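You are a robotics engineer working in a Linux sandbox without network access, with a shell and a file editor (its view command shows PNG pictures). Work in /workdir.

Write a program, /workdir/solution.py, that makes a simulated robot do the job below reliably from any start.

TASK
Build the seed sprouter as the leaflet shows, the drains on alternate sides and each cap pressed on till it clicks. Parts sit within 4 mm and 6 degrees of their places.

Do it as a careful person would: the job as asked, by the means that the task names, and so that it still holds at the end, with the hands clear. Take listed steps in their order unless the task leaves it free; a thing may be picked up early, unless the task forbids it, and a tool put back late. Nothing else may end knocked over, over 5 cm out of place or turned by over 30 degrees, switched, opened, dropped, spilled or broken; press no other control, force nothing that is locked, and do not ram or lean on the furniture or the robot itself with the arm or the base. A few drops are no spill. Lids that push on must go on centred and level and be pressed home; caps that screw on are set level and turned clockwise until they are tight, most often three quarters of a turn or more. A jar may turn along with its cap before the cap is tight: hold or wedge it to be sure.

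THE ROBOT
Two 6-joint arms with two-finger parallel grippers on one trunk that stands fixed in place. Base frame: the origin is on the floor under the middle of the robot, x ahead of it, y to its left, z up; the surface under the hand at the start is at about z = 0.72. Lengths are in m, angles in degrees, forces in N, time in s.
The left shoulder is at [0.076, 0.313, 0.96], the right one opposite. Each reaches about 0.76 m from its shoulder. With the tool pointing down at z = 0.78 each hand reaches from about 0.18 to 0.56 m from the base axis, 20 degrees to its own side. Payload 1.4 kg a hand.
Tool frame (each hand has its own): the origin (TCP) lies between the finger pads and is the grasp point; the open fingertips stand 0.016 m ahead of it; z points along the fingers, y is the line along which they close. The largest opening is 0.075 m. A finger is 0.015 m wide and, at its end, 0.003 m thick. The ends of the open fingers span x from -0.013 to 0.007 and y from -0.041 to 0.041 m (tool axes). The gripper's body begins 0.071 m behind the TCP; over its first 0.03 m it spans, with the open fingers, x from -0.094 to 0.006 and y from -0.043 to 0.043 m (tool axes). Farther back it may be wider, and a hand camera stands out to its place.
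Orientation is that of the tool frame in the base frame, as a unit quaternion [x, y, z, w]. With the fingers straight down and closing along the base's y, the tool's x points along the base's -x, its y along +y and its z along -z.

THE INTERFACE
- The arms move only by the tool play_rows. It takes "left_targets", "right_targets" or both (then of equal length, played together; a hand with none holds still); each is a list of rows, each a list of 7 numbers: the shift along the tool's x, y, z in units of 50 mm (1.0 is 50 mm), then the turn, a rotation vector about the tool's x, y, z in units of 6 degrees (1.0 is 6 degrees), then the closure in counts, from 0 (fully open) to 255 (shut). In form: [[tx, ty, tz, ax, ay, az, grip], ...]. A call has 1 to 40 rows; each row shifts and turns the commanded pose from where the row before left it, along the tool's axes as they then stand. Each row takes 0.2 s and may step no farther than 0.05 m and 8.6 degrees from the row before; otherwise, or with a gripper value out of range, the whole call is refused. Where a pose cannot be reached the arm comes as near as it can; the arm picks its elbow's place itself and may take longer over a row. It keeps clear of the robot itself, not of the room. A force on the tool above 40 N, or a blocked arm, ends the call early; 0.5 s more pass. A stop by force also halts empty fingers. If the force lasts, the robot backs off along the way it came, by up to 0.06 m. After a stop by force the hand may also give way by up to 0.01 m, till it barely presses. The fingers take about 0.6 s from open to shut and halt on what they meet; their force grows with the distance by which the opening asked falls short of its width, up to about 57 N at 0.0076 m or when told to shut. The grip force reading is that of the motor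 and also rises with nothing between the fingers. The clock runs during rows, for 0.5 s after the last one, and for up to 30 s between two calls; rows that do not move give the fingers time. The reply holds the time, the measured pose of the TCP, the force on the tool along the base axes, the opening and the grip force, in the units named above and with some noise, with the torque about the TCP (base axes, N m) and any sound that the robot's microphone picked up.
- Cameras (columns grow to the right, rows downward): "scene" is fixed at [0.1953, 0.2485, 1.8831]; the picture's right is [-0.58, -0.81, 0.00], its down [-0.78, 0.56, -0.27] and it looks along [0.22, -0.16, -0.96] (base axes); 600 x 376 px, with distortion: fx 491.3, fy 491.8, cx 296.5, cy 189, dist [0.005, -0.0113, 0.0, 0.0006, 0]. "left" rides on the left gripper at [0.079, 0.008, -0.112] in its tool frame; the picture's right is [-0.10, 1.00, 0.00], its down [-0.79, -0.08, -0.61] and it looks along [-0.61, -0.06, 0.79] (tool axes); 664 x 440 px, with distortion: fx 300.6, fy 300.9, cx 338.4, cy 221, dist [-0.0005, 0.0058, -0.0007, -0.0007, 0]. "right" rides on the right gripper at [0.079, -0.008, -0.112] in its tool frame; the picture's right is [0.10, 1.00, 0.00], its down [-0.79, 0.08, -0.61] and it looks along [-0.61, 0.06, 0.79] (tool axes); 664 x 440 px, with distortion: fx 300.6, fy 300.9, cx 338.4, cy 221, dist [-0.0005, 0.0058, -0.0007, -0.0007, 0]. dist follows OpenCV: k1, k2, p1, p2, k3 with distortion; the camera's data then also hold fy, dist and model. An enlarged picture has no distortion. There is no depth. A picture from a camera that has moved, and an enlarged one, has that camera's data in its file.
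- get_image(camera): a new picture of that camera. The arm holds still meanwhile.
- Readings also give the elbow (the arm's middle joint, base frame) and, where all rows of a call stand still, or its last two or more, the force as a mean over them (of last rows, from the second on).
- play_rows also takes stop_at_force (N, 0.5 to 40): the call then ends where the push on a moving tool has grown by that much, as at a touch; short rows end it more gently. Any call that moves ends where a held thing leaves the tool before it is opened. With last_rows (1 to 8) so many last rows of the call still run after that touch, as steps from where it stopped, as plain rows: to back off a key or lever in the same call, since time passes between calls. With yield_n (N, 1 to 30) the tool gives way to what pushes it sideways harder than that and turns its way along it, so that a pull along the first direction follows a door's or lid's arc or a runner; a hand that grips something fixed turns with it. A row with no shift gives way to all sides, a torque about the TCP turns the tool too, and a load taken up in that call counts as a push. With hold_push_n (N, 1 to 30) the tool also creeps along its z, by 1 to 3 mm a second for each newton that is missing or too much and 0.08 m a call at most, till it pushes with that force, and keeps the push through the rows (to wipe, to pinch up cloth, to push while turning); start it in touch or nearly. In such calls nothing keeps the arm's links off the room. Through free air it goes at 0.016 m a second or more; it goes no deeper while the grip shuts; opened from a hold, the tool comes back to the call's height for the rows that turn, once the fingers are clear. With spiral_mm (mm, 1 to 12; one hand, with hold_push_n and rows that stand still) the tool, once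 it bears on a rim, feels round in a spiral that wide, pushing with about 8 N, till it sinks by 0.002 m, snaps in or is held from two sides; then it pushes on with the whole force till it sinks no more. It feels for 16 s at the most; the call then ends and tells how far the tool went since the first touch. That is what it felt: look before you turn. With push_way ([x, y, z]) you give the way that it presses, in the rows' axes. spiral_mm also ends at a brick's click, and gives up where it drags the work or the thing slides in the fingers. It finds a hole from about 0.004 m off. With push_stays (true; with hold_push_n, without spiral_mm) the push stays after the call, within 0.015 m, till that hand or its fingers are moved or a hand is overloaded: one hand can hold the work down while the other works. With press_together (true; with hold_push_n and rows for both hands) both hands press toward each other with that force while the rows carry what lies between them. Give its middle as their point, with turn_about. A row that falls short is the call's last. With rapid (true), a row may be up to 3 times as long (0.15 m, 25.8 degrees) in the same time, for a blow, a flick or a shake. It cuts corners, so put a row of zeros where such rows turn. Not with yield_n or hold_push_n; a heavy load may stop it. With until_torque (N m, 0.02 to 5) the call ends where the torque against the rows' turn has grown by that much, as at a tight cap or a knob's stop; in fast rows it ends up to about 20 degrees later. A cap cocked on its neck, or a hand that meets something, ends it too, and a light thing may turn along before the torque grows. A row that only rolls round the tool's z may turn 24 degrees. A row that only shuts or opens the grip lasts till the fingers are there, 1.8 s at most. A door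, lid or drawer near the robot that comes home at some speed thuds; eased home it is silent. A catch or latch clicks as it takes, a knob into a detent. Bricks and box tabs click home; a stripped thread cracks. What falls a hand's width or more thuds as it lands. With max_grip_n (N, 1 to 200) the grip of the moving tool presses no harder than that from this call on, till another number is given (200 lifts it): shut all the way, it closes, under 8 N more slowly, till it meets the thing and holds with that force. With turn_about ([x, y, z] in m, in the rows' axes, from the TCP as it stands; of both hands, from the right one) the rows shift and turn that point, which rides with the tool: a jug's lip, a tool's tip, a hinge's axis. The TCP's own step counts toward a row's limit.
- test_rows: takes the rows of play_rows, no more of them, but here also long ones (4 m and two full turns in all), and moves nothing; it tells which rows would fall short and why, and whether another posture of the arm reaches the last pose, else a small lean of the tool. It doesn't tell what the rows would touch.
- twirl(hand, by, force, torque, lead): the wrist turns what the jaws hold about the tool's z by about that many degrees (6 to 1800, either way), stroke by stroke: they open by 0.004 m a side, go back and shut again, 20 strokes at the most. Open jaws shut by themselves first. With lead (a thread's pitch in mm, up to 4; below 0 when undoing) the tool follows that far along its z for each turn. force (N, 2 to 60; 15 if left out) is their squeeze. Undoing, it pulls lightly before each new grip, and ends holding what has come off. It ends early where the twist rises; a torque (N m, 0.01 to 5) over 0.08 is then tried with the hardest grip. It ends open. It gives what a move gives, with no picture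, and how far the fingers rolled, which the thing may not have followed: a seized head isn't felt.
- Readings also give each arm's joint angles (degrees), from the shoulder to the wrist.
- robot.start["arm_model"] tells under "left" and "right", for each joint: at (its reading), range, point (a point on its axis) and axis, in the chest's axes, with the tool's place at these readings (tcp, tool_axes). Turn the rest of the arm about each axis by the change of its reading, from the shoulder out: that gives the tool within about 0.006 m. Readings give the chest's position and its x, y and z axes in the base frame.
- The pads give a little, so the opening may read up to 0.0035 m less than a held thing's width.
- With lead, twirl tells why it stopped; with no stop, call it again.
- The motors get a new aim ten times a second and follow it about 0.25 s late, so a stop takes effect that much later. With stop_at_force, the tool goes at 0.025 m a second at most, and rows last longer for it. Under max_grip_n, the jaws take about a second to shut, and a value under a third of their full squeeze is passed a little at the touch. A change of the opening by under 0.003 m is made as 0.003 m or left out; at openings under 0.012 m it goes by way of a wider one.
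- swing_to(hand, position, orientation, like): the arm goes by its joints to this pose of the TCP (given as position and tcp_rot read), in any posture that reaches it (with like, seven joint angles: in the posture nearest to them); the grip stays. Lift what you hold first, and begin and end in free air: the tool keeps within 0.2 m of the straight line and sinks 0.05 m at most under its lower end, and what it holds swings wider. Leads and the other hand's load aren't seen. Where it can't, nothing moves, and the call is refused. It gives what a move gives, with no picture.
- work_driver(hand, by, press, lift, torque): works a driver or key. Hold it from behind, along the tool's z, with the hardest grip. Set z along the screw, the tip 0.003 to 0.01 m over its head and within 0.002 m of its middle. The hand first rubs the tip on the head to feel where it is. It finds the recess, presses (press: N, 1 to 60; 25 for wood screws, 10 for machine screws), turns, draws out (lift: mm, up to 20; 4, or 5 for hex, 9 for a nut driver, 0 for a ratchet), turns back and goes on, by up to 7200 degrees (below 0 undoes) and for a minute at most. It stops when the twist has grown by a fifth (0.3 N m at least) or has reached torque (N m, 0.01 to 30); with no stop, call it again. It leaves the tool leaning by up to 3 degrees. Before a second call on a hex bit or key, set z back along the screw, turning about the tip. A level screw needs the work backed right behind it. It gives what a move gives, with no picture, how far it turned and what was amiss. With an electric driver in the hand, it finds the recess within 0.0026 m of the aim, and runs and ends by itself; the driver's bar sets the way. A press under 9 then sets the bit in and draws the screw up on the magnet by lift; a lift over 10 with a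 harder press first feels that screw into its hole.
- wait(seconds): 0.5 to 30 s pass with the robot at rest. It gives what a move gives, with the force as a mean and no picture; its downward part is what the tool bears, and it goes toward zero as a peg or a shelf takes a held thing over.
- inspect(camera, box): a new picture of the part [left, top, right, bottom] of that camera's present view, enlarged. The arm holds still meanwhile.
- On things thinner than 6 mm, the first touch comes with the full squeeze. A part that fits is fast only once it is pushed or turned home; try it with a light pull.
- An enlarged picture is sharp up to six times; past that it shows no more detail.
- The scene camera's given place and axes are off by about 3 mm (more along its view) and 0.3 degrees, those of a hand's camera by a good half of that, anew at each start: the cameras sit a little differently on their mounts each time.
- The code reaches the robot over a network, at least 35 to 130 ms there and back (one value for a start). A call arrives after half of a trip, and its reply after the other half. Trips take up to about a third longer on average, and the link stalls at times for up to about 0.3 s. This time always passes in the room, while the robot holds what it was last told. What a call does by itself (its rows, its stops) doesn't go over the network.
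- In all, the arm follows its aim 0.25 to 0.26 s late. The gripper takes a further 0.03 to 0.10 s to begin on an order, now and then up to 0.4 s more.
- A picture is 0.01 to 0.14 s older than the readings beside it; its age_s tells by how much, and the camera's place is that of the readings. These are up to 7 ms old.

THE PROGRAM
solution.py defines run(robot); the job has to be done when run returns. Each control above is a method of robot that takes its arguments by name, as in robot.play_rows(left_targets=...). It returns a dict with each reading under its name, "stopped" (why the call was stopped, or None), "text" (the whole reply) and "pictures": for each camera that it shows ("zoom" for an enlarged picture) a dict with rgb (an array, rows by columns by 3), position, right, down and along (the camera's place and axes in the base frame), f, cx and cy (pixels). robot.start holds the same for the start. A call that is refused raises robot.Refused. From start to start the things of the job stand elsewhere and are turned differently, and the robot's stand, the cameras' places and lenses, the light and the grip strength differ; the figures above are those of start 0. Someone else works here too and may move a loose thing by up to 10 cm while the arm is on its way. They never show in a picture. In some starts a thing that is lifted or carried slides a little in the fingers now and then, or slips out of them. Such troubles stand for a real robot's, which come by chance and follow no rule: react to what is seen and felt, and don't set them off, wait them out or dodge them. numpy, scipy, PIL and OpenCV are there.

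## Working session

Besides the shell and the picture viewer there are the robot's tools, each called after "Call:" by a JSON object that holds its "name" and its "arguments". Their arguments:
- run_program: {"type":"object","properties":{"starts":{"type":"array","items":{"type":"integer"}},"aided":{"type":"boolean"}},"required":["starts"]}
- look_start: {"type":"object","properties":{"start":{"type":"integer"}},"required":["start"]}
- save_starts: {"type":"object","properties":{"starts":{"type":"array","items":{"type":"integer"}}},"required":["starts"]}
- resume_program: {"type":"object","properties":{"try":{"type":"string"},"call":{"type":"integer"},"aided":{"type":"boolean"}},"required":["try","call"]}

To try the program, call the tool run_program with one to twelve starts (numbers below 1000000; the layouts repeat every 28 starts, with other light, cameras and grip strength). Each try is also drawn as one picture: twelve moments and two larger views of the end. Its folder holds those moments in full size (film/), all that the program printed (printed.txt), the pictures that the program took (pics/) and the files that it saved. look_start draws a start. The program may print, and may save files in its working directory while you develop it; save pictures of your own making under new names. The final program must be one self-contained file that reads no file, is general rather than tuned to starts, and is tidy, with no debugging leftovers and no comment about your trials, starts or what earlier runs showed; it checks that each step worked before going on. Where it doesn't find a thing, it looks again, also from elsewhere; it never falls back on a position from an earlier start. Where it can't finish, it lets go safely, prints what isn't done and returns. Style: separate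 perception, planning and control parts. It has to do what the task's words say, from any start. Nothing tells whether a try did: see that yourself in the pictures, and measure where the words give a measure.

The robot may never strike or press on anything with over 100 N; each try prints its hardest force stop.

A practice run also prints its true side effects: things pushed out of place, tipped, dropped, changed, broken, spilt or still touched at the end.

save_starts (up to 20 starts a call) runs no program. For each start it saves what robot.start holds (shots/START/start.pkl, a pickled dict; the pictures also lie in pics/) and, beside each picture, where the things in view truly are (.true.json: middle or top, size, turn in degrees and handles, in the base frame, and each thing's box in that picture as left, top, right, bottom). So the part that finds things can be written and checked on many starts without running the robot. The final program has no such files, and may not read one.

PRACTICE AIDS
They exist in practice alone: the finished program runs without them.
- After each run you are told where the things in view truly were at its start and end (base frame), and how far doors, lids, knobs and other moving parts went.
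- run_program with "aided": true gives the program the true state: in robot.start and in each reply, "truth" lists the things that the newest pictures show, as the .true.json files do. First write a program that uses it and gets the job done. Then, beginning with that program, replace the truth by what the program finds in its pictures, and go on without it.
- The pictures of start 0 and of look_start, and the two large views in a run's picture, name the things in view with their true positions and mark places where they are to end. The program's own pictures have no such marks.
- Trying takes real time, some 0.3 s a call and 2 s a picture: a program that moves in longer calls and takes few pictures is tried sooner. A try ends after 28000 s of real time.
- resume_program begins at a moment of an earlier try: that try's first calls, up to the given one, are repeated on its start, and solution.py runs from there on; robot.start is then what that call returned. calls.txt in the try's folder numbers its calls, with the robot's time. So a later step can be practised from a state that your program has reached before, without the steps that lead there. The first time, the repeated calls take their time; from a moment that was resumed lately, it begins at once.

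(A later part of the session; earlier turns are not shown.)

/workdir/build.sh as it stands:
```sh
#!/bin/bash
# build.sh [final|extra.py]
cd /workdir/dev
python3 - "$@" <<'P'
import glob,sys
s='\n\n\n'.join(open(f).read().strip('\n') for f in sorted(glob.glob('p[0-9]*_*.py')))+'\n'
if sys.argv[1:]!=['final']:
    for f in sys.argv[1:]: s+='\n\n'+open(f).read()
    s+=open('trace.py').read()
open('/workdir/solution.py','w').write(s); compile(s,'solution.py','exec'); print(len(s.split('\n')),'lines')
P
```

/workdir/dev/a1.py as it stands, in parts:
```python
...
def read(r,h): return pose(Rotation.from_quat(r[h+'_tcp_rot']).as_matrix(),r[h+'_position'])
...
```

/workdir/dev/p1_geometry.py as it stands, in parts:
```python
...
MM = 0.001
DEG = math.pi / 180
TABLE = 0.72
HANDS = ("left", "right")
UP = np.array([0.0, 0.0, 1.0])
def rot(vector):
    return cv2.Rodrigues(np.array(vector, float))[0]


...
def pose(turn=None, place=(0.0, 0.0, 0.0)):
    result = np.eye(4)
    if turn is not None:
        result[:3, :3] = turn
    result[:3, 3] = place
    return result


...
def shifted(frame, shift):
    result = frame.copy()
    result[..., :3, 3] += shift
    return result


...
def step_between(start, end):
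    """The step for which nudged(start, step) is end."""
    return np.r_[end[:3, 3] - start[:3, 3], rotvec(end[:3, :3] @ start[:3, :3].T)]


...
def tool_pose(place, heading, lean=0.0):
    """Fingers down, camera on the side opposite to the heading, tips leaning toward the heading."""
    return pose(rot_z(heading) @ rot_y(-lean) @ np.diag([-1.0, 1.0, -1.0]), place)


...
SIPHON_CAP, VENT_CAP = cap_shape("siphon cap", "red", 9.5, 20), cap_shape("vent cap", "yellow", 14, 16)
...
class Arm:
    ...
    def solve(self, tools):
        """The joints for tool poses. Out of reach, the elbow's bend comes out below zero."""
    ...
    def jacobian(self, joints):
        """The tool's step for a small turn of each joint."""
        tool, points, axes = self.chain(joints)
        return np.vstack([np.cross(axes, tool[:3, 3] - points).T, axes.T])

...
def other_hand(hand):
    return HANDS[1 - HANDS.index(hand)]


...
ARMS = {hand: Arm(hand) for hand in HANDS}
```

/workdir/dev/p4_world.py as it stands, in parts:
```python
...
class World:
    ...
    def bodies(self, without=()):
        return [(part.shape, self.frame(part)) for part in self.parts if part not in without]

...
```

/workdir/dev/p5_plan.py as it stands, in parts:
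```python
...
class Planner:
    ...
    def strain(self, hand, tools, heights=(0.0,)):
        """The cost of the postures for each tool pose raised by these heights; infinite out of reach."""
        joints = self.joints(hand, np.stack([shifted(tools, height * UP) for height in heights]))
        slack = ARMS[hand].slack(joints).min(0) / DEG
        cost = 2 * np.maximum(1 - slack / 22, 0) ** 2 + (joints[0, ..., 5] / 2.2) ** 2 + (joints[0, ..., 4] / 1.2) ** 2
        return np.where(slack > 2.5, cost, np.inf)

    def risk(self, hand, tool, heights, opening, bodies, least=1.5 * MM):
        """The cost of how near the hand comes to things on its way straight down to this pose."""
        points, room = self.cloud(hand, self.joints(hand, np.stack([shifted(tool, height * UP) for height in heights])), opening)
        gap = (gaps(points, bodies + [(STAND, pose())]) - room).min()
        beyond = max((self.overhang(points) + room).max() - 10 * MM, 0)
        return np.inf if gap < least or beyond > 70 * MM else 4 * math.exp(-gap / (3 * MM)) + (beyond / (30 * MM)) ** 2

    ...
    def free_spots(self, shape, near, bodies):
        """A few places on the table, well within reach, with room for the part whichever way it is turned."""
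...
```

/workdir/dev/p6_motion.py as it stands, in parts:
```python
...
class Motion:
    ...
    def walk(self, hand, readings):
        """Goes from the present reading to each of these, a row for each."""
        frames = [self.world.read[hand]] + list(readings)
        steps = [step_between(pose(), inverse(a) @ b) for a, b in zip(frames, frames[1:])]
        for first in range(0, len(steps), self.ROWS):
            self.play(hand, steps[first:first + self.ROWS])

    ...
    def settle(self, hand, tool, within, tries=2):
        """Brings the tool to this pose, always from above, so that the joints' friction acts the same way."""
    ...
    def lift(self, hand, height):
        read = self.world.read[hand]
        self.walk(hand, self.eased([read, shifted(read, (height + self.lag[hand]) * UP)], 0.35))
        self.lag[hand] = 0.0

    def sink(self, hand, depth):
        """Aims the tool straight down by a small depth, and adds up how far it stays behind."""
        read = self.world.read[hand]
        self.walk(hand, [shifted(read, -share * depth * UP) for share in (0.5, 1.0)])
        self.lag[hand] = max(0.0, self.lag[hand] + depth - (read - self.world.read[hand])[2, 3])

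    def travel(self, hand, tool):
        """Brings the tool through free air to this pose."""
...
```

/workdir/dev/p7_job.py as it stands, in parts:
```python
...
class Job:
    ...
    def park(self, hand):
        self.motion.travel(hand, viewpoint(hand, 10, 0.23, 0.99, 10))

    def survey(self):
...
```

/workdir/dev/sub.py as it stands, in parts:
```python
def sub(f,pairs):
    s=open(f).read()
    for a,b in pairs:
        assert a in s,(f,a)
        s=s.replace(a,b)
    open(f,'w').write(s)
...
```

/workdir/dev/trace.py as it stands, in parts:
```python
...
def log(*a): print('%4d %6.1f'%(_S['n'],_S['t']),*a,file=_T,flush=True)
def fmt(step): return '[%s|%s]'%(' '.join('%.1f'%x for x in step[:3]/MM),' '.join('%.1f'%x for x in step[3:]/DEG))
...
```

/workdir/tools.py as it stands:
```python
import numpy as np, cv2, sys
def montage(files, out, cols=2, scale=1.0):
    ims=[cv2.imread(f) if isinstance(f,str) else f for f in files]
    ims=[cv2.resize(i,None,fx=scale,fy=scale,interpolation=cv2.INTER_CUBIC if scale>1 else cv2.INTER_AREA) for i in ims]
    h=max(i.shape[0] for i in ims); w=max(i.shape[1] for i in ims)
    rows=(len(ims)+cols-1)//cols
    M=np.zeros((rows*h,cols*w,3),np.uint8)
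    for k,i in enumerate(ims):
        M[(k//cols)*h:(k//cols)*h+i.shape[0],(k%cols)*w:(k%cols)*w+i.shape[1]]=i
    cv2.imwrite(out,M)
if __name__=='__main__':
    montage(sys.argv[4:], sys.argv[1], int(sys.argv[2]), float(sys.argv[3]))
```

```bash
cd /workdir && cat dev/p7_job.py dev/trace.py dev/lib.py dev/show.py dev/t4.py
```

```text
KIT = [DISH, SEED_TRAY, SEED_TRAY, SEED_TRAY, WATER_TRAY, LID, holder_shape(HOLDER_SLOTS), VENT_CAP] + [SIPHON_CAP] * 4
# The leaflet's steps: the part, and for a tray the side of its drain (degrees from straight ahead).
LEAFLET = [(SEED_TRAY, -90), (DIVIDER, None), (SIPHON_CAP, None), (SEED_TRAY, 90), (DIVIDER, None), (SIPHON_CAP, None),
           (SEED_TRAY, -90), (DIVIDER, None), (SIPHON_CAP, None), (WATER_TRAY, 90), (SIPHON_CAP, None),
           (LID, None), (VENT_CAP, None)]
# Poses to look from: swing toward the arm's own side, distance from its axis, height and lean.
VIEWPOINTS = {"left": ((-42, 0.25, 1.0, 3), (-12, 0.23, 1.01, 0), (22, 0.22, 1.01, 0), (14, 0.40, 1.0, 15), (-12, 0.42, 1.0, 15),
                       (-35, 0.42, 1.0, 15)),
              "right": ((-5, 0.23, 1.01, 0), (-40, 0.25, 1.0, 3), (-28, 0.42, 1.0, 15), (0, 0.42, 1.0, 15))}
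SLIDE = spread((3 * MM, 0.5 * MM, 3 * MM), (0.7 * DEG, 5 * DEG, 0.7 * DEG))
NUDGE = spread((3 * MM, 3 * MM, 0.1 * MM), (0.05 * DEG, 0.05 * DEG, 2 * DEG))


def viewpoint(hand, swing, distance, z, lean):
    heading = ARMS[hand].side * swing * DEG
    return tool_pose(np.r_[ARMS[hand].base[:2] + distance * rot_z(heading)[:2, 0], z], heading, lean * DEG)


class Job:
    def __init__(self, robot):
        self.world = World(robot.start)
        self.eyes, self.planner = Eyes(robot, self.world), Planner(self.world)
        self.motion = Motion(robot, self.world, self.planner)
        self.missing = list(KIT)
        self.top = None

    def scan(self, camera):
        count = len(self.world.parts)
        self.eyes.scan(camera, self.missing)
        for part in self.world.parts[count:]:
            self.missing.remove(part.shape)
        self.planner.mark_ground()

    def park(self, hand):
        self.motion.travel(hand, viewpoint(hand, 10, 0.23, 0.99, 10))

    def survey(self):
        for hand in HANDS:
            self.motion.grip(hand, 0.0)
        for hand in HANDS:
            self.park(other_hand(hand))
            for view in VIEWPOINTS[hand]:
                self.motion.travel(hand, viewpoint(hand, *view))
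                self.scan(hand)
        self.park("right")
        for part in self.world.parts:
            if part.shape in (DISH, *TRAYS):
                self.eyes.look("scene", part)

    def forget(self, part):
        self.world.parts.remove(part)
        self.missing.append(part.shape)

    def search(self):
        for camera in HANDS + ("scene",):
            if self.missing:
                self.scan(camera)
        for hand in HANDS:
            for view in VIEWPOINTS[hand]:
                if self.missing and not self.world.held(hand):
                    self.park(other_hand(hand))
                    self.motion.grip(hand, 0.0)
                    self.motion.travel(hand, viewpoint(hand, *view))
                    self.scan(hand)

    def seat_for(self, shape, side):
        base = self.top
        if shape is DIVIDER:
            return Seat(base, upright(0, 0, FLOOR * MM), [35 * MM, 25.5 * MM], 60 * MM)
        if shape is SIPHON_CAP:
            return Seat(base, upright(DRAIN * MM, 0, FLOOR * MM), [16 * MM], 55 * MM)
        if shape is VENT_CAP:
            return Seat(base, upright(0, 0, 30 * MM), [13.5 * MM], 38 * MM)
        turn = 0 if side is None else 90 * round(wrap(side * DEG - yaw_of(base.frame)) / (90 * DEG))
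        return Seat(base, upright(0, 0, base.shape.size[2] - FOOT * MM, turn * DEG), [11 * MM], 35 * MM)

    def sources(self, shape):
        """Where a part of this shape can be had: the known part, the place on it, and what stays behind."""
        found = [(part, pose(), None) for part in self.world.loose(shape)]
        if shape is DIVIDER and not found:
            for holder in (part for part in self.world.loose() if part.shape.colour == "wood"):
                found += [(holder, upright(x * MM, 0, 8 * MM), holder_shape(tuple(v for v in holder.shape.slots if v != x)))
                          for x in holder.shape.slots]
        return [source for source in found if source[0].frame[2, 3] > TABLE + 25 * MM] or found

    def fetch(self, shape, seat):
        """Takes a part of this shape. Gives the part, and the seat that its grasp was chosen for."""
        best, bound = None, 14.0
        for plan in (self.planner.carry,) if shape is DIVIDER else (self.planner.carry, self.planner.relay):
            for part, offset, rest in self.sources(shape):
                bodies = self.world.bodies(without=[part]) + [(rest, part.frame)] * bool(rest)
                carry = plan(shape, part.frame @ offset, seat, bodies, bound)
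                if carry:
                    best, bound = (carry, part, offset, rest), carry.cost
        if not best:
            raise Mishap(f"no {shape.name} within reach")
        return self.take(shape, *best), best[0].seat

    def take(self, shape, carry, part, offset, rest):
        world, motion, hand, grasps = self.world, self.motion, carry.hand, grasps_of(shape)

        def above(height):
            return shifted(part.frame @ offset @ carry.grasp, height * UP)

        self.park(other_hand(hand))
        motion.grip(hand, grasps.approach)
        motion.travel(hand, above(PICK_HEIGHTS[-1]))
        for height in PICK_HEIGHTS[::-1]:
            within = 1.5 * MM + 0.07 * height
            for _ in range(3):
                motion.settle(hand, above(height), within)
                if self.eyes.look(hand, part, NUDGE, 0.62 if height == PICK_HEIGHTS[-1] else 0.5) is False:
                    self.forget(part)
                    raise Mishap(f"the {part.shape.name} is not where it was")
                if size_of(step_between(world.tool(hand), above(height))) < within:
                    break
        motion.grip(hand, 0.0)
        if not self.holds(hand, shape):
            motion.grip(hand, grasps.approach)
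            raise Mishap(f"the fingers missed the {shape.name}")
        if rest:
            part.shape, part = rest, world.add(shape, part.frame @ offset, spread(MM, DEG))
        world.hand_over(part, hand)
        world.loosen(part, spread((MM, 2.5 * MM, MM), DEG))
        motion.lift(hand, PICK_HEIGHTS[-1])
        if self.check_hold(part) and grasps.width < 5 * MM:
            world.centre_jaws(hand, 0.7 * apply(part.frame @ carry.grasp, (0, 0, PAD_MIDDLE))[1])
        return part

    def holds(self, hand, shape):
        opening = self.world.opening[hand]
        return opening > 0.8 * MM and abs(opening - grasps_of(shape).width) < 3.6 * MM

    def check_hold(self, part):
        if not self.holds(part.hand, part.shape):
            raise Mishap(f"the {part.shape.name} slipped out")
        return self.eyes.look(part.hand, part, SLIDE)

    def miss(self, part, seat, height=0.0):
        """The step from this height over the seat to where the part is."""
        step = step_between(shifted(seat.frame, height * UP), self.world.frame(part))
        step[5] *= bool(part.shape.period)
        return step

    def bring(self, part, seat, height, within):
        self.motion.settle(part.hand, shifted(seat.frame, height * UP) @ inverse(part.frame), within)

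    def lower(self, part, seat):
        """Lowers the part till something bears it."""
        for _ in range(9):
            left = self.miss(part, seat)[2]
            if self.motion.lag[part.hand] > (2.5 * MM if left < 2 * MM else 6.5 * MM):
                break
            self.motion.sink(part.hand, min(8 * MM, max(left + 2 * MM, 4 * MM)))

    def press(self, hand):
        """Presses down till a click is heard, or as hard as a cap can need."""
        while not self.motion.clicked and self.motion.lag[hand] < 30 * MM and self.world.force[hand][2] < 31:
            self.motion.sink(hand, 4 * MM)

    def let_go(self, part, seat):
        hand = part.hand
        self.world.hand_over(part, None)
        if self.motion.lag[hand] > 4 * MM:
            self.motion.lift(hand, 0.0)
        self.motion.grip(hand, grasps_of(part.shape).release)
        self.world.loosen(part, spread(MM, DEG))
        self.motion.lift(hand, seat.heights[-1])

    def set_down(self, part, seat):
        hand = part.hand
        self.motion.travel(hand, shifted(seat.frame, seat.entry * UP) @ inverse(part.frame))
        self.check_hold(part)
        self.bring(part, seat, seat.gates[0], 1.5 * MM)
        self.lower(part, seat)
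        self.let_go(part, seat)
        self.world.reset(part, levelled(part.frame, TABLE), NUDGE)
        self.eyes.look(hand, part)

    def post_watcher(self, part, seat):
        """Sets the free hand where its camera sees the seat. Gives the camera that is to watch."""
        watcher = other_hand(part.hand)
        lookout = self.planner.lookout(watcher, part, seat)
        if lookout is None:
            self.park(watcher)
            watcher = "scene"
        else:
            self.motion.grip(watcher, 0.0)
            self.motion.travel(watcher, lookout)
        self.eyes.look(watcher, seat.base, NUDGE)
        return watcher

    def align(self, part, seat, watcher):
        """Leads the part down to the seat's last gate, measuring it against the base at each stop."""
        stops = [(seat.entry, 5 * MM), (seat.gates[0] + 10 * MM, 2 * MM)] + [(gate, 0.7 * MM) for gate in seat.gates]
        for height, within in stops:
            for _ in range(4):
                self.bring(part, seat, height, 0.7 * within)
                self.eyes.look(part.hand, seat.base, NUDGE)
                self.eyes.look(watcher, part, SLIDE)
                miss = size_of(self.miss(part, seat, height), part.shape.size[1] / 2)
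                if miss < within:
                    break
            if miss > within + MM:
                raise Mishap(f"the {part.shape.name} does not line up")

    def install(self, part, seat):
        motion, eyes, hand = self.motion, self.eyes, part.hand
        watcher = self.post_watcher(part, seat)
        motion.travel(hand, shifted(seat.frame, seat.entry * UP) @ inverse(part.frame))
        self.check_hold(part)
        self.align(part, seat, watcher)
        motion.clicked = False
        self.lower(part, seat)
        eyes.look(watcher, part, SLIDE)
        eyes.look(hand, seat.base, NUDGE)
        if self.miss(part, seat)[2] > 4 * MM:
            motion.lift(hand, seat.gates[0])
            raise Mishap(f"the {part.shape.name} does not go in")
        if part.shape in CAPS:
            self.press(hand)
        self.let_go(part, seat)
        for camera in (watcher, hand):
            eyes.look(camera, seat.base, NUDGE)
        for camera in (watcher, hand):
            eyes.look(camera, part, spread(2 * MM, 2 * DEG))
        miss = self.miss(part, seat)
        if length(miss[:3]) > 3.5 * MM or length(miss[3:]) > 5 * DEG:
            raise Mishap(f"the {part.shape.name} does not sit right")
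        seat.base.built = part.built = True
        if part.shape in (LID, *TRAYS):
            self.top = part

    def recover(self):
        """Notes what has left the fingers, and gets the hands clear."""
        for hand in HANDS:
            part = self.world.held(hand)
            if part and not self.holds(hand, part.shape):
                self.forget(part)
            if self.planner.clearance(hand) < 15 * MM:
                self.motion.lift(hand, 55 * MM)

    def step(self, shape, side):
        """Does a step of the leaflet. Tells whether it worked."""
        for _ in range(8):
            try:
                seat = self.seat_for(shape, side)
                part = next((part for part in self.world.parts if part.hand), None)
                if not part:
                    self.search()
                    part, seat = self.fetch(shape, seat)
                seat = self.planner.placing(part, [seat])
                if seat and seat.base:
                    self.install(part, seat)
                    return True
                seat = seat or self.planner.placing(part, self.planner.rests(shape, self.world.frame(part)[:3, 3], self.world.bodies([part])))
                if seat:
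                    self.set_down(part, seat)
            except Mishap as mishap:
                print(mishap)
                self.recover()
        return False

    def run(self):
        self.survey()
        self.search()
        self.top = self.world.loose(DISH)[0]
        for shape, side in LEAFLET:
            if not self.step(shape, side):
                print("not done:", shape.name)
                return
        for hand in HANDS:
            self.park(hand)


def run(robot):
    Job(robot).run()


# ---- dev tracing ----
import pickle, time, traceback, os
_T=open('trace.txt','w'); _S={'n':0,'t':0.0,'truth':{},'job':None}
def log(*a): print('%4d %6.1f'%(_S['n'],_S['t']),*a,file=_T,flush=True)
def fmt(step): return '[%s|%s]'%(' '.join('%.1f'%x for x in step[:3]/MM),' '.join('%.1f'%x for x in step[3:]/DEG))
def where(F): return '(%.0f,%.0f,%.1f y%.1f t%.1f)'%(F[0,3]/MM,F[1,3]/MM,(F[2,3]-TABLE)/MM,yaw_of(F)/DEG,tilt_of(F)/DEG)
class _Spy:
    def __init__(s,r): s._r=r; s.start=r.start; s.Refused=r.Refused
    def __getattr__(s,name):
        f=getattr(s._r,name)
        def g(**k):
            r=f(**k); _S['n']+=1; _S['t']=r.get('time_s',_S['t'])
            if 'truth' in r: _S['truth']=r['truth']
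            if name=='play_rows':
                h='left' if 'left_targets' in k else 'right'; rows=np.array(k[h+'_targets']); o={a:b for a,b in k.items() if not a.endswith('_targets')}
                log('   play',h[0],len(rows),'d=%.1f'%(np.linalg.norm(rows[:,:3].sum(0))*50),'g%d'%rows[-1,6],'z=%.1f'%((r[h+'_position'][2]-TABLE)/MM),'F',r[h+'_force'],'o=%.1f'%(r[h+'_opening']/MM),o or '',r['stopped'] or '')
                extra=[l for l in r['text'].split('\n') if not l.startswith(('left_','right_','chest','time_s')) and 'joints allow' not in l]
                if any(extra): log('   TEXT',' / '.join(extra)[:600])
            return r
        return g
_fit0=fit_edges
def fit_edges(picture,shape,guess,doubt,others=()):
    f=_fit0(picture,shape,guess,doubt,others)
    log('     fit',picture.camera[0],'x%.1f'%(picture.focal[0]/(491 if picture.camera=='scene' else 300)),shape.name,'n%d m%.2f %.2f r%.2f'%(f.seen,f.main,f.minor,f.rings),fmt(step_between(guess,f.frame)),'sd',fmt(np.sqrt(np.diag(doubt))))
    _S.setdefault('fits',[]).append((_S['n'],picture.camera,picture.pose.copy(),np.packbits(picture.hidden),shape.name,getattr(shape,'slots',None),guess.copy(),doubt.copy(),f.frame.copy(),[(o.name,getattr(o,'slots',None),F.copy()) for o,F in others],bool(picture.lens.any())))
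    return f
def _wrap(cls,name,before=None,after=None):
    if not hasattr(cls,name): return
    f=getattr(cls,name)
    def g(self,*a,**k):
        if before: log(before(self,*a,**k))
        r=f(self,*a,**k)
        if after: log(after(self,r,*a,**k))
        return r
    setattr(cls,name,g)
def _rel(j,part,seat): return fmt(j.miss(part,seat))
_wrap(World,'add',after=lambda w,r,*a,**k:'ADD %s %s'%(r.shape.name,where(r.frame)))
_wrap(Job,'take',before=lambda j,shape,c,p,*a:'TAKE %s %s %s lean %.0f cost %.1f %s'%(shape.name,where(p.frame),c.hand,math.acos(-c.grasp[2,2])/DEG,c.cost,'' if c.seat.base else 'RELAY'),
      after=lambda j,r,shape,c,*a:' held off plan %s'%fmt(step_between(inverse(c.grasp),r.frame)))
_wrap(Job,'install',before=lambda j,p,s:'INSTALL %s on %s'%(p.shape.name,where(s.base.frame)),after=lambda j,r,p,s:'DONE %s rel %s at %s'%(p.shape.name,_rel(j,p,s),where(p.frame)))
_wrap(Job,'bring',before=lambda j,p,s,h,*a,**k:'  bring to %.1f from %s'%(h/MM,_rel(j,p,s)))
_wrap(Job,'lower',before=lambda j,p,s:'  LOWER from %s'%_rel(j,p,s),after=lambda j,r,p,s:'  lowered %s lag %.1f'%(_rel(j,p,s),j.motion.lag[p.hand]/MM))
_wrap(Job,'press',after=lambda j,r,h:'  PRESSED clicked %s lag %.1f F %s'%(j.motion.clicked,j.motion.lag[h]/MM,j.world.force[h]))
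_wrap(World,'centre_jaws',before=lambda w,h,o:'  jaws %s %.1f'%(h,o/MM))
_wrap(Job,'let_go',before=lambda j,p,s,*a,**k:'  let go at %s'%_rel(j,p,s))
_wrap(Job,'survey',after=lambda j,r:'SURVEY missing %s errors %s\n'%([s.name for s in j.missing],[fmt(step_between(j.world.read[h],j.world.tool(h))) for h in HANDS])+'\n'.join('      %s %s'%(p.shape.name,where(p.frame)) for p in j.world.parts))
_wrap(Planner,'lookout',after=lambda P,r,h,p,s:'  lookout none' if r is None else '  lookout %s'%np.round(((r@P.world.mount[h])[:3,3]-s.frame[:3,3])/MM))
_mi=Mishap.__init__
def _mish(self,*a): _mi(self,*a); log('MISHAP',*a)
Mishap.__init__=_mish
_run0=run
def run(robot):
    t0=time.process_time()
    try: _run0(_Spy(robot))
    except BaseException: log(traceback.format_exc()); raise
    finally:
        import zlib
        open('fits.bin','wb').write(zlib.compress(pickle.dumps(_S.get('fits',[])))); log('END cpu %.0f'%(time.process_time()-t0))
import glob as _g
for _f in sorted(_g.glob('/workdir/dev/p[0-9]*_*.py'))+['/workdir/dev/dbg.py','/workdir/dev/fits.py']:
    exec(compile(open(_f).read(),_f,'exec'))
from lib import *
# show.py run scale cols n n n..
R=records(sys.argv[1]); ims=[]
for n in sys.argv[4:]:
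    k=int(n.split(':')[1]) if ':' in n else 0
    r=[r for r in R if r.n==int(n.split(':')[0])][k]; p=picture_of(r)
    ims.append(label(overlay(p,[(r.shape,r.frame)],float(sys.argv[2]),r.others),'%s %s'%(n,r.cam)))
montage(ims,'/workdir/tmp/a.png',int(sys.argv[3]))
from lib import *
exec(open('layouts.py').read())
def put(w,h,T): w.read[h]=T
REST={h:tool_pose((0.29,0.35*ARMS[h].side,0.99),0,10*DEG) for h in HANDS}
for s in map(int,sys.argv[1:]):
    t0=time.time()
    w=true_world(s); P=Planner(w); P.mark_ground(); top=w.loose(DISH)[0]; top.built=True
    for h in HANDS: put(w,h,REST[h]); w.opening[h]=0.0
    out=[]
    steps=[(SEED_TRAY,0),DIVIDER,SIPHON_CAP,(SEED_TRAY,180),DIVIDER,SIPHON_CAP,(SEED_TRAY,180),DIVIDER,SIPHON_CAP,(WATER_TRAY,180),SIPHON_CAP,(LID,0),VENT_CAP]
    for st in steps:
        sh=st[0] if isinstance(st,tuple) else st
        if isinstance(st,tuple): seat=Seat(top,upright(0,0,top.shape.size[2]-0.006,st[1]*DEG),0.006,0.035)
        elif sh is DIVIDER: seat=Seat(top,upright(0,0,0.009),0.021,0.06)
        elif sh is SIPHON_CAP: seat=Seat(top,upright(0.034,0,0.009),0.012,0.06)
        else: seat=Seat(top,upright(0,0,0.030),0.010,0.04)
        best=None
        if sh is DIVIDER:
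            hs=[p for p in w.parts if p.shape.colour=='wood']
            if not hs: out.append('-'); continue
            H=hs[0]
            for x in H.shape.slots:
                rest=holder_shape(tuple(v for v in H.shape.slots if v!=x)); F=H.frame@upright(x*MM,0,0.008)
                c=P.carry(sh,F,seat,w.bodies([H])+[(rest,H.frame)],best[0].cost if best else np.inf)
                if c: best=(c,(rest,F))
            if best: H.shape=best[1][0]; best=(best[0],w.add(sh,best[1][1],spread(MM,DEG)))
        else:
            if not w.loose(sh): out.append('-'); continue
            for f in (P.carry,P.relay):
              for p in w.loose(sh):
                c=f(sh,p.frame,seat,w.bodies([p]),best[0].cost if best else 14)
                if c: best=(c,p)
        if not best: out.append('FAIL '+sh.name); continue
        c,p=best; tag=''
        if c.seat.base is None:
            tag='R'; p.frame=c.seat.frame; c2=P.carry(sh,p.frame,seat,w.bodies([p])); tag='R%.1f:'%c.cost; c=c2
        h=c.hand; o=other_hand(h); lean=math.acos(-c.grasp[2,2])/DEG
        w.opening[h]=grasps_of(sh).approach
        T=shifted(p.frame@c.grasp,0.07*UP); r1=P.route(h,T); put(w,h,T)
        p.hand=h; p.frame=inverse(c.grasp); w.opening[h]=grasps_of(sh).width
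        L=P.lookout(o,p,c.seat)
        if L is not None: r2=P.route(o,L); put(w,o,L)
        T=shifted(c.seat.frame@c.grasp,c.seat.entry*UP); r3=P.route(h,T); put(w,h,shifted(c.seat.frame@c.grasp,c.seat.heights[-1]*UP))
        p.hand=None; p.frame=c.seat.frame; p.built=True
        r4=P.route(o,REST[o]); put(w,o,REST[o]); w.opening[h]=0; r5=P.route(h,REST[h]); put(w,h,REST[h])
        if isinstance(st,tuple): top=p
        out.append('%s%s%s%.1f/%d'%(tag,sh.name[:2],h[0].upper(),c.cost,round(lean))+(' NOLOOK' if L is None else '')+''.join(' NOROUTE%d'%i for i,r in enumerate((r1,r2,r3,r4,r5)) if r is None))
    print(s,' '.join(out),'%.0fs'%(time.time()-t0),flush=True)
```

```bash
cd /workdir && ls runs | tail -8; d=$(ls -d runs/011* | tail -1); ls $d; sed -n 100,106p $d/calls.txt | cut -c1-400; cat dev/fits.py; cat dev/dbg.py | head -60; cat dev/sub.py; ls dev
```

```text
008_start6
009_start1
009_start2
010_start2
011_start0
011_start1
011_start2
011_start3
calls.txt
film
film.png
fits.bin
pics
printed.txt
solution.py
trace.txt
100 91.2 s inspect
101 92.3 s play_rows
102 93.7 s play_rows
103 95.5 s play_rows
104 95.7 s inspect
105 95.8 s inspect
106 95.9 s inspect
import zlib
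BY={s.name:s for s in (SEED_TRAY,WATER_TRAY,DISH,LID,DIVIDER,SIPHON_CAP,VENT_CAP)}
def shp(n,slots): return holder_shape(tuple(slots)) if slots is not None else BY[n]
class Rec: pass
def records(run):
    d=glob.glob(f'/workdir/runs/{run}*')[0]; out=[]; cache={}
    for n,cam,P,hid,name,slots,guess,doubt,frame,others,*full in pickle.loads(zlib.decompress(open(d+'/fits.bin','rb').read())):
        r=Rec(); r.n,r.cam,r.P,r.hid,r.shape,r.guess,r.doubt,r.frame,r.dir=n,cam,P,hid,shp(name,slots),guess,doubt,frame,d
        r.full=bool(full and full[0]); r.others=[(shp(a,b),F) for a,b,F in others]; out.append(r)
    return out
@functools.lru_cache(None)
def files_of(d):
    calls=[int(l.split()[0]) for l in open(d+'/calls.txt') if l.split()[-1] in ('get_image','inspect')]
    fs=sorted((f for f in glob.glob(d+'/pics/*.png') if not os.path.basename(f).startswith('000')),key=lambda f:int(os.path.basename(f).split('_')[0]))
    return dict(zip(calls,fs))
def picture_of(r):
    F=files_of(r.dir); n=r.n
    if getattr(r,'full',False):
        while n not in F or 'zoom' in F[n]: n-=1
    f=F[n]; d=json.load(open(f[:-4]+'.json')); d['rgb']=cv2.imread(f)[:,:,::-1].copy(); p=Picture(d,r.cam)
    p.pose=r.P; p.hidden=np.unpackbits(r.hid).reshape(p.hidden.shape); return p
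def label(im,t): cv2.putText(im,t,(4,18),0,0.6,(0,0,0),3); cv2.putText(im,t,(4,18),0,0.6,(255,255,255),1); return im
import glob, json, pickle, sys, os, time
def load(run,n):
    f=glob.glob(f'/workdir/runs/{run}*/pics/{n:03d}_*.png')[0]
    d=json.load(open(f[:-4]+'.json')); d['rgb']=cv2.imread(f)[:,:,::-1].copy()
    return Picture(d,f.split('_')[-1][:-4])
def overlay(pic,items,scale=1.5,others=(),mask=True):
    im=pic.rgb[:,:,::-1].copy()
    if mask:
        e=cv2.morphologyEx(pic.hidden,cv2.MORPH_GRADIENT,np.ones((2,2),np.uint8))>0; im[e]=(255,255,0)
    im=cv2.resize(im,None,fx=scale,fy=scale,interpolation=cv2.INTER_CUBIC)
    for shape,T in items:
        P,_,K=visible_edges(pic,shape,T,others)
        for u,k in zip(pic.project(P),K):
            cv2.circle(im,tuple(np.round(((u+0.5)*scale-0.5)*16).astype(int).tolist()),14,[(255,0,255),(255,60,0),(0,0,160)][k],-1,cv2.LINE_AA,4)
    return im
def fmt(step): return '[%s] mm [%s] deg'%(' '.join('%5.1f'%x for x in step[:3]/MM),' '.join('%5.2f'%x for x in step[3:]/DEG))
def truth_pose(t):
    return upright(t['centre'][0],t['centre'][1],t['foot_top_z'][0],t['yaw']*DEG)
SHAPES={'green seed tray':SEED_TRAY,'blue water tray':WATER_TRAY,'white drip dish':DISH,'sprouter lid':LID,'red siphon cap':SIPHON_CAP,'yellow vent cap':VENT_CAP,'white tray divider':DIVIDER,'divider holder':holder_shape(HOLDER_SLOTS)}
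sys.path.insert(0,'/workdir')
from tools import montage
def sub(f,pairs):
    s=open(f).read()
    for a,b in pairs:
        assert a in s,(f,a)
        s=s.replace(a,b)
    open(f,'w').write(s)
def between(f,a,b,new):
    s=open(f).read(); i=s.index(a); j=s.index(b,i+1) if b else len(s)
    open(f,'w').write(s[:i]+new+s[j:])
a1.py
a2.py
a3.py
a4.py
a5.py
a6.py
base0.py
c1.py
c2.py
c3.py
c4.py
dbg.py
e1.py
e2.py
e3.py
e4.py
e5.py
fit0.py
fits.py
g1.py
layouts.py
lib.py
p1_geometry.py
p2_fit.py
p3_find.py
p4_world.py
p5_plan.py
p6_motion.py
p7_job.py
show.py
sub.py
t1.py
t2.py
t3.py
t4.py
trace.py
x_short.py
```

```bash
cd /workdir/dev && python3 - <<'P'
from sub import *
sub('trace.py',[("""                h='left' if""","""                _S.setdefault('plays',[]).append((_S['n'],k,{a:b for a,b in r.items() if a not in ('pictures','text','truth')}))
                h='left' if"""),
("""        open('fits.bin','wb')""","""        open('plays.bin','wb').write(zlib.compress(pickle.dumps((_S.get('plays',[]),{a:b for a,b in robot.start.items() if a not in ('pictures','text','truth')}))))
        open('fits.bin','wb')"""),
("""'z=%.1f'%((r[h+'_position'][2]-TABLE)/MM)""","""'(%.1f %.1f %.1f)'%tuple((np.array(r[h+'_position'])-TABLE*UP)/MM)""")])
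P
cat > x_stiff.py <<'P'
def _x(self):
    self.survey()
    w,m,P=self.world,self.motion,self.planner
    for hand in HANDS:
        self.park(other_hand(hand))
        spots=P.free_spots(SIPHON_CAP,np.array([0.4,0.15*ARMS[hand].side,TABLE]),w.bodies())
        done=0
        for lean,turn in ((0,0),(25,0),(40,0),(20,70),(20,-70),(0,90)):
            for spot in spots:
                bearing=math.atan2(*(spot-ARMS[hand].base)[1::-1])
                tool=tool_pose((spot[0],spot[1],TABLE+25*MM),bearing+turn*DEG,lean*DEG)
                if P.strain(hand,tool,(0,0.05))<np.inf and P.risk(hand,tool,(0,0.05),0.0,w.bodies(),6*MM)<np.inf: break
            else: continue
            m.travel(hand,shifted(tool,0.05*UP)); m.settle(hand,tool,0.001)
            log('CASE',hand,lean,turn)
            while m.lag[hand]<30*MM and w.force[hand][2]<27: m.sink(hand,3*MM)
            log('TOP')
            for _ in range(int(m.lag[hand]/(3*MM))+2): m.walk(hand,[shifted(w.read[hand],1.5*MM*UP),shifted(w.read[hand],3*MM*UP)])
            log('ENDCASE')
            m.lag[hand]=0; m.lift(hand,0.06)
Job.run=_x
P
cd .. && ./build.sh x_stiff.py
```

```text
1831 lines
```

Call:
{"name": "run_program", "arguments": {"starts": [0,3]}}

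```text
start 0: the program ran to its end; ended at 311 s after 256 calls; force stops 0; side effects: none; picture: runs/012_start0/film.png
truly, at the start (base frame, m): green seed tray middle [0.468, 0.275, 0.741], turned -12.0 degrees; white tray divider middle [0.423, -0.263, 0.739], turned -109.0 degrees; green seed tray middle [0.606, 0.548, 0.741], turned 59.0 degrees; white tray divider middle [0.41, -0.301, 0.739], turned -109.0 degrees; green seed tray middle [0.263, 0.524, 0.741], turned 140.0 degrees; white tray divider middle [0.397, -0.339, 0.739], turned -109.0 degrees; blue water tray middle [0.39, -0.117, 0.741], turned -80.0 degrees; sprouter lid middle [0.588, -0.196, 0.74], turned -88.0 degrees; red siphon cap middle [0.305, 0.185, 0.73], turned 46.0 degrees; red siphon cap middle [0.559, 0.148, 0.73], turned 58.0 degrees; red siphon cap middle [0.49, 0.438, 0.73], turned 102.0 degrees; red siphon cap middle [0.558, 0.054, 0.73], turned -55.0 degrees; yellow vent cap middle [0.6, 0.269, 0.728], turned 163.0 degrees; white drip dish middle [0.422, 0.05, 0.743], turned -90.0 degrees; divider holder middle [0.41, -0.301, 0.728], turned -109.0 degrees; froth sieve middle [0.397, -0.45, 0.734], turned -90.0 degrees
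truly, at the end (base frame, m): green seed tray middle [0.469, 0.276, 0.741], turned -12.0 degrees; white tray divider middle [0.423, -0.263, 0.739], turned -109.0 degrees; green seed tray middle [0.606, 0.548, 0.741], turned 59.0 degrees; white tray divider middle [0.41, -0.301, 0.739], turned -109.0 degrees; green seed tray middle [0.263, 0.524, 0.741], turned 140.0 degrees; white tray divider middle [0.397, -0.339, 0.739], turned -109.0 degrees; blue water tray middle [0.39, -0.117, 0.741], turned -80.0 degrees; sprouter lid middle [0.588, -0.196, 0.74], turned -88.0 degrees; red siphon cap middle [0.305, 0.185, 0.73], turned 46.0 degrees; red siphon cap middle [0.559, 0.148, 0.73], turned 58.0 degrees; red siphon cap middle [0.558, 0.054, 0.73], turned -55.0 degrees; yellow vent cap middle [0.6, 0.269, 0.728], turned 163.0 degrees; froth sieve middle [0.398, -0.452, 0.734], turned -90.0 degrees; divider holder middle [0.41, -0.301, 0.728], turned -109.0 degrees; feed hopper middle [0.517, -0.45, 0.741], turned -90.0 degrees; juicer lid middle [0.422, -0.582, 0.768], turned 90.0 degrees

start 3: the program crashed; ended at 227 s after 192 calls; force stops 1, the hardest at 44 N; side effects: none; picture: runs/012_start3/film.png
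truly, at the start (base frame, m): green seed tray middle [0.641, 0.058, 0.741], turned -169.0 degrees; white tray divider middle [0.435, -0.195, 0.739], turned -123.0 degrees; green seed tray middle [0.5, 0.377, 0.741], turned 60.0 degrees; white tray divider middle [0.414, -0.229, 0.739], turned -123.0 degrees; green seed tray middle [0.601, 0.563, 0.741], turned -110.0 degrees; white tray divider middle [0.392, -0.263, 0.739], turned -123.0 degrees; blue water tray middle [0.455, -0.056, 0.741], turned -95.0 degrees; sprouter lid middle [0.594, -0.233, 0.74], turned -92.0 degrees; red siphon cap middle [0.516, 0.23, 0.73], turned 78.0 degrees; red siphon cap middle [0.628, 0.424, 0.73], turned 5.0 degrees; red siphon cap middle [0.565, 0.202, 0.73], turned -65.0 degrees; red siphon cap middle [0.257, 0.161, 0.73], turned -61.0 degrees; yellow vent cap middle [0.645, 0.294, 0.728], turned 78.0 degrees; divider holder middle [0.414, -0.229, 0.728], turned -123.0 degrees; white drip dish middle [0.472, 0.1, 0.743], turned -90.0 degrees; froth sieve middle [0.447, -0.4, 0.734], turned -90.0 degrees
truly, at the end (base frame, m): green seed tray middle [0.641, 0.058, 0.741], turned -169.0 degrees; white tray divider middle [0.435, -0.195, 0.739], turned -123.0 degrees; green seed tray middle [0.5, 0.377, 0.741], turned 60.0 degrees; white tray divider middle [0.414, -0.229, 0.739], turned -123.0 degrees; green seed tray middle [0.601, 0.563, 0.741], turned -110.0 degrees; white tray divider middle [0.392, -0.263, 0.739], turned -123.0 degrees; blue water tray middle [0.455, -0.056, 0.741], turned -95.0 degrees; sprouter lid middle [0.594, -0.233, 0.74], turned -92.0 degrees; red siphon cap middle [0.516, 0.23, 0.73], turned 78.0 degrees; red siphon cap middle [0.628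, 0.424, 0.73], turned 5.0 degrees; red siphon cap middle [0.565, 0.202, 0.73], turned -65.0 degrees; red siphon cap middle [0.257, 0.161, 0.73], turned -61.0 degrees; yellow vent cap middle [0.645, 0.294, 0.728], turned 78.0 degrees; white drip dish middle [0.472, 0.1, 0.743], turned -90.0 degrees; divider holder middle [0.414, -0.229, 0.728], turned -123.0 degrees; froth sieve middle [0.447, -0.4, 0.734], turned -90.0 degrees
Traceback (most recent call last):
  File "solution.py", line 1825, in run
    try: _run0(_Spy(robot))
         ~~~~~^^^^^^^^^^^^^
  File "solution.py", line 1745, in run
    Job(robot).run()
    ~~~~~~~~~~~~~~^^
  File "solution.py", line 1763, in _x
    while m.lag[hand]<30*MM and w.force[hand][2]<27: m.sink(hand,3*MM)
                                                     ~~~~~~^^^^^^^^^^^
  File "solution.py", line 1450, in sink
    self.walk(hand, [shifted(read, -share * depth * UP) for share in (0.5, 1.0)])
    ~~~~~~~~~^^^^^^^^^^^^^^^^^^^^^^^^^^^^^^^^^^^^^^^^^^^^^^^^^^^^^^^^^^^^^^^^^^^^
  File "solution.py", line 1420, in walk
    self.play(hand, steps[first:first + self.ROWS])
    ~~~~~~~~~^^^^^^^^^^^^^^^^^^^^^^^^^^^^^^^^^^^^^^
  File "solution.py", line 1413, in play
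    raise Mishap(f"the {hand} arm was stopped: {reply['stopped']}")
<run_path>.Mishap: the right arm was stopped: stopped in row 2 (right hand): the force on the tool passed its limit at 44 N (the readings are from after the stop); the commanded pose is now the measured one
```

```bash
cd /workdir/dev && cat > k1.py <<'P'
from lib import *
def plays(run):
    d=glob.glob(f'/workdir/runs/{run}*')[0]
    P,S=pickle.loads(zlib.decompress(open(d+'/plays.bin','rb').read()))
    rd=lambda r,h: pose(Rotation.from_quat(r[h+'_tcp_rot']).as_matrix(),r[h+'_position'])
    cmd={h:rd(S,h) for h in HANDS}; out=[]
    for n,k,r in P:
        h='left' if 'left_targets' in k else 'right'
        for row in k[h+'_targets']:
            cmd[h]=cmd[h]@pose(rot(np.array(row[3:6])*6*DEG),np.array(row[:3])*50*MM)
        if r['stopped']: cmd[h]=rd(r,h)
        out.append((n,h,cmd[h].copy(),rd(r,h),np.array(r[h+'_force']),np.array(r[h+'_torque']),np.array(r[h+'_joint angles'])*DEG))
    return out
if __name__=='__main__':
  for run in sys.argv[1:]:
    tr=open(glob.glob(f'/workdir/runs/{run}*')[0]+'/trace.txt').read().split('\n')
    marks=[(int(l.split()[0]),l.split()[2:]) for l in tr if 'CASE' in l or 'TOP' in l]
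    D={p[0]:p for p in plays(run)}
    for i,(n,m) in enumerate(marks):
        if m[0]!='CASE': continue
        top=marks[i+1][0] if i+1<len(marks) else max(D)-1
        print(run,m)
        _,h,c0,r0,F0,M0,q0=D[n]
        for k in list(range(n,top+1))[-1:]:
            _,h,c,r,F,M,q=D[k]
            dq=ARMS[h].solve(c)-ARMS[h].solve(r); J=ARMS[h].jacobian(ARMS[h].solve(r)); tau=J.T@np.r_[F,M]
            print('   F0',F0,'off0',fmt(step_between(r0,c0)));print('   F',F,'M',M,'moved',fmt(step_between(r0,r)),'lag',fmt(step_between(r,c)))
            print('   dq',np.round(dq/DEG,2),'tau',np.round(tau,2),'K',np.round(-tau/dq,0))
P
python3 k1.py 012_start0 | cut -c1-220
```

```text
012_start0 ['CASE', 'left', '0', '0']
   F0 [-0.3  0.3  2.2] off0 [ -0.4  -1.3  -0.5] mm [ 0.02  0.04  0.01] deg
   F [ 0.9  0.7 27.6] M [-0.02 -0.02  0.05] moved [ -2.3   0.4 -13.7] mm [ 0.42  0.97  0.01] deg lag [  2.0  -1.7 -10.8] mm [-0.40 -0.93  0.01] deg
   dq [-0.11  1.29  0.64 -2.94  0.05 -0.12] tau [ 0.38 -9.17 -4.23  0.86 -0.21  0.  ] K [193. 407. 379.  17. 261.   2.]
012_start0 ['CASE', 'left', '25', '0']
   F0 [-2.3  0.3  1.5] off0 [  0.5  -0.9   0.9] mm [-0.34  0.08 -0.16] deg
   F [-9.7  3.8 33. ] M [0.03 0.2  0.03] moved [ -1.6   1.3 -11.8] mm [ 0.17  0.45  0.14] deg lag [  2.1  -2.3  -5.3] mm [-0.50 -0.37 -0.29] deg
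   dq [-0.04  1.38 -0.11 -1.79  0.42  0.06] tau [ 0.11 -8.34 -1.62  0.28 -0.09 -0.02] K [ 149.  346. -810.    9.   12.   14.]
012_start0 ['CASE', 'left', '40', '0']
   F0 [-0.5  0.   2.3] off0 [  1.3  -1.7   0.3] mm [-0.15 -0.09 -0.00] deg
   F [-15.5   5.1  31.5] M [ 0.09  0.31 -0.01] moved [  0.5   0.8  -9.8] mm [ 0.00 -0.11  0.26] deg lag [  0.8  -2.6  -1.9] mm [-0.15  0.02 -0.26] deg
   dq [-0.29  0.71 -0.41 -0.32  0.09 -0.12] tau [-0.19 -6.52  1.34 -0.48  0.06 -0.02] K [-37. 529. 185. -85. -40.  -8.]
012_start0 ['CASE', 'left', '20', '70']
   F0 [-1.  -0.5  2.7] off0 [  0.4  -0.4  -1.3] mm [ 0.09 -0.18 -0.11] deg
   F [-4.   0.8 28.9] M [-0.08  0.09  0.08] moved [ -0.9   0.9 -12.2] mm [ 0.67  0.33 -0.23] deg lag [  1.4  -1.3  -7.1] mm [-0.57 -0.51  0.12] deg
   dq [ 0.05  1.12  0.42 -2.19  0.31 -0.11] tau [-0.13 -8.49 -3.24  0.6  -0.38  0.09] K [145. 435. 446.  16.  70.  48.]
012_start0 ['CASE', 'left', '20', '-70']
   F0 [-1.5  0.   1.4] off0 [ -0.5  -0.7   0.0] mm [-0.36  0.05 -0.01] deg
   F [-3.6  4.  30.5] M [ 0.08  0.11 -0.06] moved [ -2.1  -0.4 -13.0] mm [-0.33  0.88  0.24] deg lag [  1.6  -0.4  -8.0] mm [-0.03 -0.83 -0.25] deg
   dq [-0.08  1.23  0.55 -2.51 -0.19  0.21] tau [ 0.8  -8.85 -3.2   0.72  0.1  -0.13] K [572. 411. 333.  16.  30.  34.]
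012_start0 ['CASE', 'left', '0', '90']
   F0 [ 0.1 -0.4  1.6] off0 [  0.0   0.9  -2.1] mm [ 0.05 -0.13  0.51] deg
   F [ 0.   0.7 27.4] M [ 0.59 -0.09 -0.05] moved [ -3.2  -1.7 -15.3] mm [-0.94  1.16  0.42] deg lag [  3.4   2.7 -10.8] mm [ 1.00 -1.28  0.09] deg
   dq [-0.05  1.45  0.55 -3.01 -1.27 -0.13] tau [ 0.17 -8.69 -4.15  0.27  0.44  0.07] K [213. 343. 432.   5.  20.  28.]
012_start0 ['CASE', 'right', '0', '0']
   F0 [-1.8 -1.2  0.9] off0 [  0.6   0.1  -0.9] mm [-0.04 -0.03  0.25] deg
   F [-1.4  1.8 27. ] M [-0.04 -0.13 -0.01] moved [ -0.4  -1.4 -11.6] mm [-0.73  0.66 -0.13] deg lag [  1.0   1.5 -13.3] mm [ 0.69 -0.69  0.39] deg
   dq [ 0.1   1.42  0.87 -3.24  0.13 -0.3 ] tau [  0.83 -10.07  -4.78   0.66  -0.38   0.14] K [-484.  407.  314.   12.  168.   27.]
012_start0 ['CASE', 'right', '25', '0']
   F0 [0.6 1.4 0.4] off0 [  0.7  -0.6  -1.6] mm [ 0.30 -0.05  0.37] deg
   F [-6.4 -8.3 27.2] M [-0.26  0.1  -0.03] moved [ -0.5  -1.0 -12.2] mm [-0.17  0.03  0.09] deg lag [  1.1   0.5 -19.4] mm [ 0.47 -0.08  0.28] deg
   dq [-0.15  2.01  0.65 -3.08 -0.38 -0.28] tau [  0.45 -12.99  -5.31   0.6   -0.2    0.08] K [173. 371. 470.  11. -30.  16.]
012_start0 ['CASE', 'right', '40', '0']
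   F0 [-1.7 -3.2  1.1] off0 [  0.7   0.7  -1.0] mm [ 0.08  0.28  0.19] deg
   F [-11.8 -16.8  30.4] M [-0.33  0.13 -0.04] moved [ -0.2   0.4  -7.7] mm [-0.70  0.73  0.04] deg lag [  0.9   0.4 -14.3] mm [ 0.79 -0.45  0.15] deg
   dq [-0.1   1.8   0.74 -3.43 -0.22 -0.14] tau [  0.36 -12.64  -2.98   0.54  -0.21   0.07] K [205. 403. 232.   9. -55.  30.]
012_start0 ['CASE', 'right', '20', '70']
   F0 [-2.4 -2.3  1.2] off0 [  0.3  -0.0  -0.6] mm [ 0.30  0.03  0.17] deg
   F [-1.4 -2.8 29.7] M [-0.27  0.01  0.02] moved [ -1.9  -0.4 -10.0] mm [-0.28  0.83 -0.25] deg lag [  2.2   0.5 -11.6] mm [ 0.58 -0.80  0.41] deg
   dq [-0.11  1.59  0.71 -3.03  0.2  -0.59] tau [-0.16 -9.79 -4.14  0.54 -0.44  0.18] K [-81. 353. 336.  10. 126.  17.]
012_start0 ['CASE', 'right', '20', '-70']
   F0 [-0.4  0.3  1.8] off0 [  0.6  -1.9  -1.4] mm [ 0.14  0.05 -0.02] deg
   F [-4.   4.4 31.3] M [ 0.03  0.18 -0.06] moved [ -2.7  -0.4 -13.3] mm [-0.20  1.08  0.44] deg lag [  3.3  -1.5  -6.1] mm [ 0.33 -1.03 -0.47] deg
   dq [-0.4   1.24  0.09 -2.16 -0.58  0.19] tau [ 0.87 -8.33 -2.91  0.58  0.13 -0.12] K [ 126.  385. 1851.   15.   13.   38.]
012_start0 ['CASE', 'right', '0', '90']
   F0 [-1.7  0.2  0.7] off0 [  1.1  -1.2  -1.4] mm [-0.08 -0.06  0.24] deg
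   F [ 0.4  3.8 29. ] M [ 0.24  0.02 -0.05] moved [ -1.9  -0.3 -13.5] mm [-0.61  0.83  0.01] deg lag [  3.0  -0.9  -8.9] mm [ 0.53 -0.89  0.23] deg
   dq [-0.41  1.49  0.15 -2.39 -0.69 -0.64] tau [ 1.16 -8.57 -4.04  0.35  0.24  0.1 ] K [ 163.  329. 1561.    8.   20.    9.]
```

```bash
cd /workdir/dev && cat > k2.py <<'P'
from k1 import *
import matplotlib; matplotlib.use('Agg'); import matplotlib.pyplot as plt
fig,ax=plt.subplots(2,3,figsize=(14,8)); ax=ax.ravel()
for run in sys.argv[1:]:
  for hand in HANDS:
    X=[];Y=[]
    for n,h,c,r,F,M,q in plays(run):
        if h!=hand: continue
        qq=ARMS[h].solve(r); X.append(ARMS[h].solve(c)-qq); Y.append(-ARMS[h].jacobian(qq).T@np.r_[F,M])
    X=np.array(X);Y=np.array(Y)
    print(run,hand,[np.round(np.polyfit(X[:,j],Y[:,j],1)[0],1) for j in range(6)],[np.round(1/np.polyfit(Y[:,j],X[:,j],1)[0],1) for j in range(6)])
    for j in range(6): ax[j].plot(X[:,j]/DEG,Y[:,j],'.',ms=4)
plt.tight_layout(); plt.savefig('/workdir/tmp/a.png',dpi=70)
P
rm -f ../tmp/a.png; python3 k2.py 012_start0 012_start3 | sed 's/np.float64//g'
```

```text
Traceback (most recent call last):
  File "/workdir/dev/k2.py", line 2, in <module>
    import matplotlib; matplotlib.use('Agg'); import matplotlib.pyplot as plt
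    ^^^^^^^^^^^^^^^^^
ModuleNotFoundError: No module named 'matplotlib'
```

View /workdir/tmp/a.png

```text
The path /workdir/tmp/a.png does not exist. Please provide a valid path.
```

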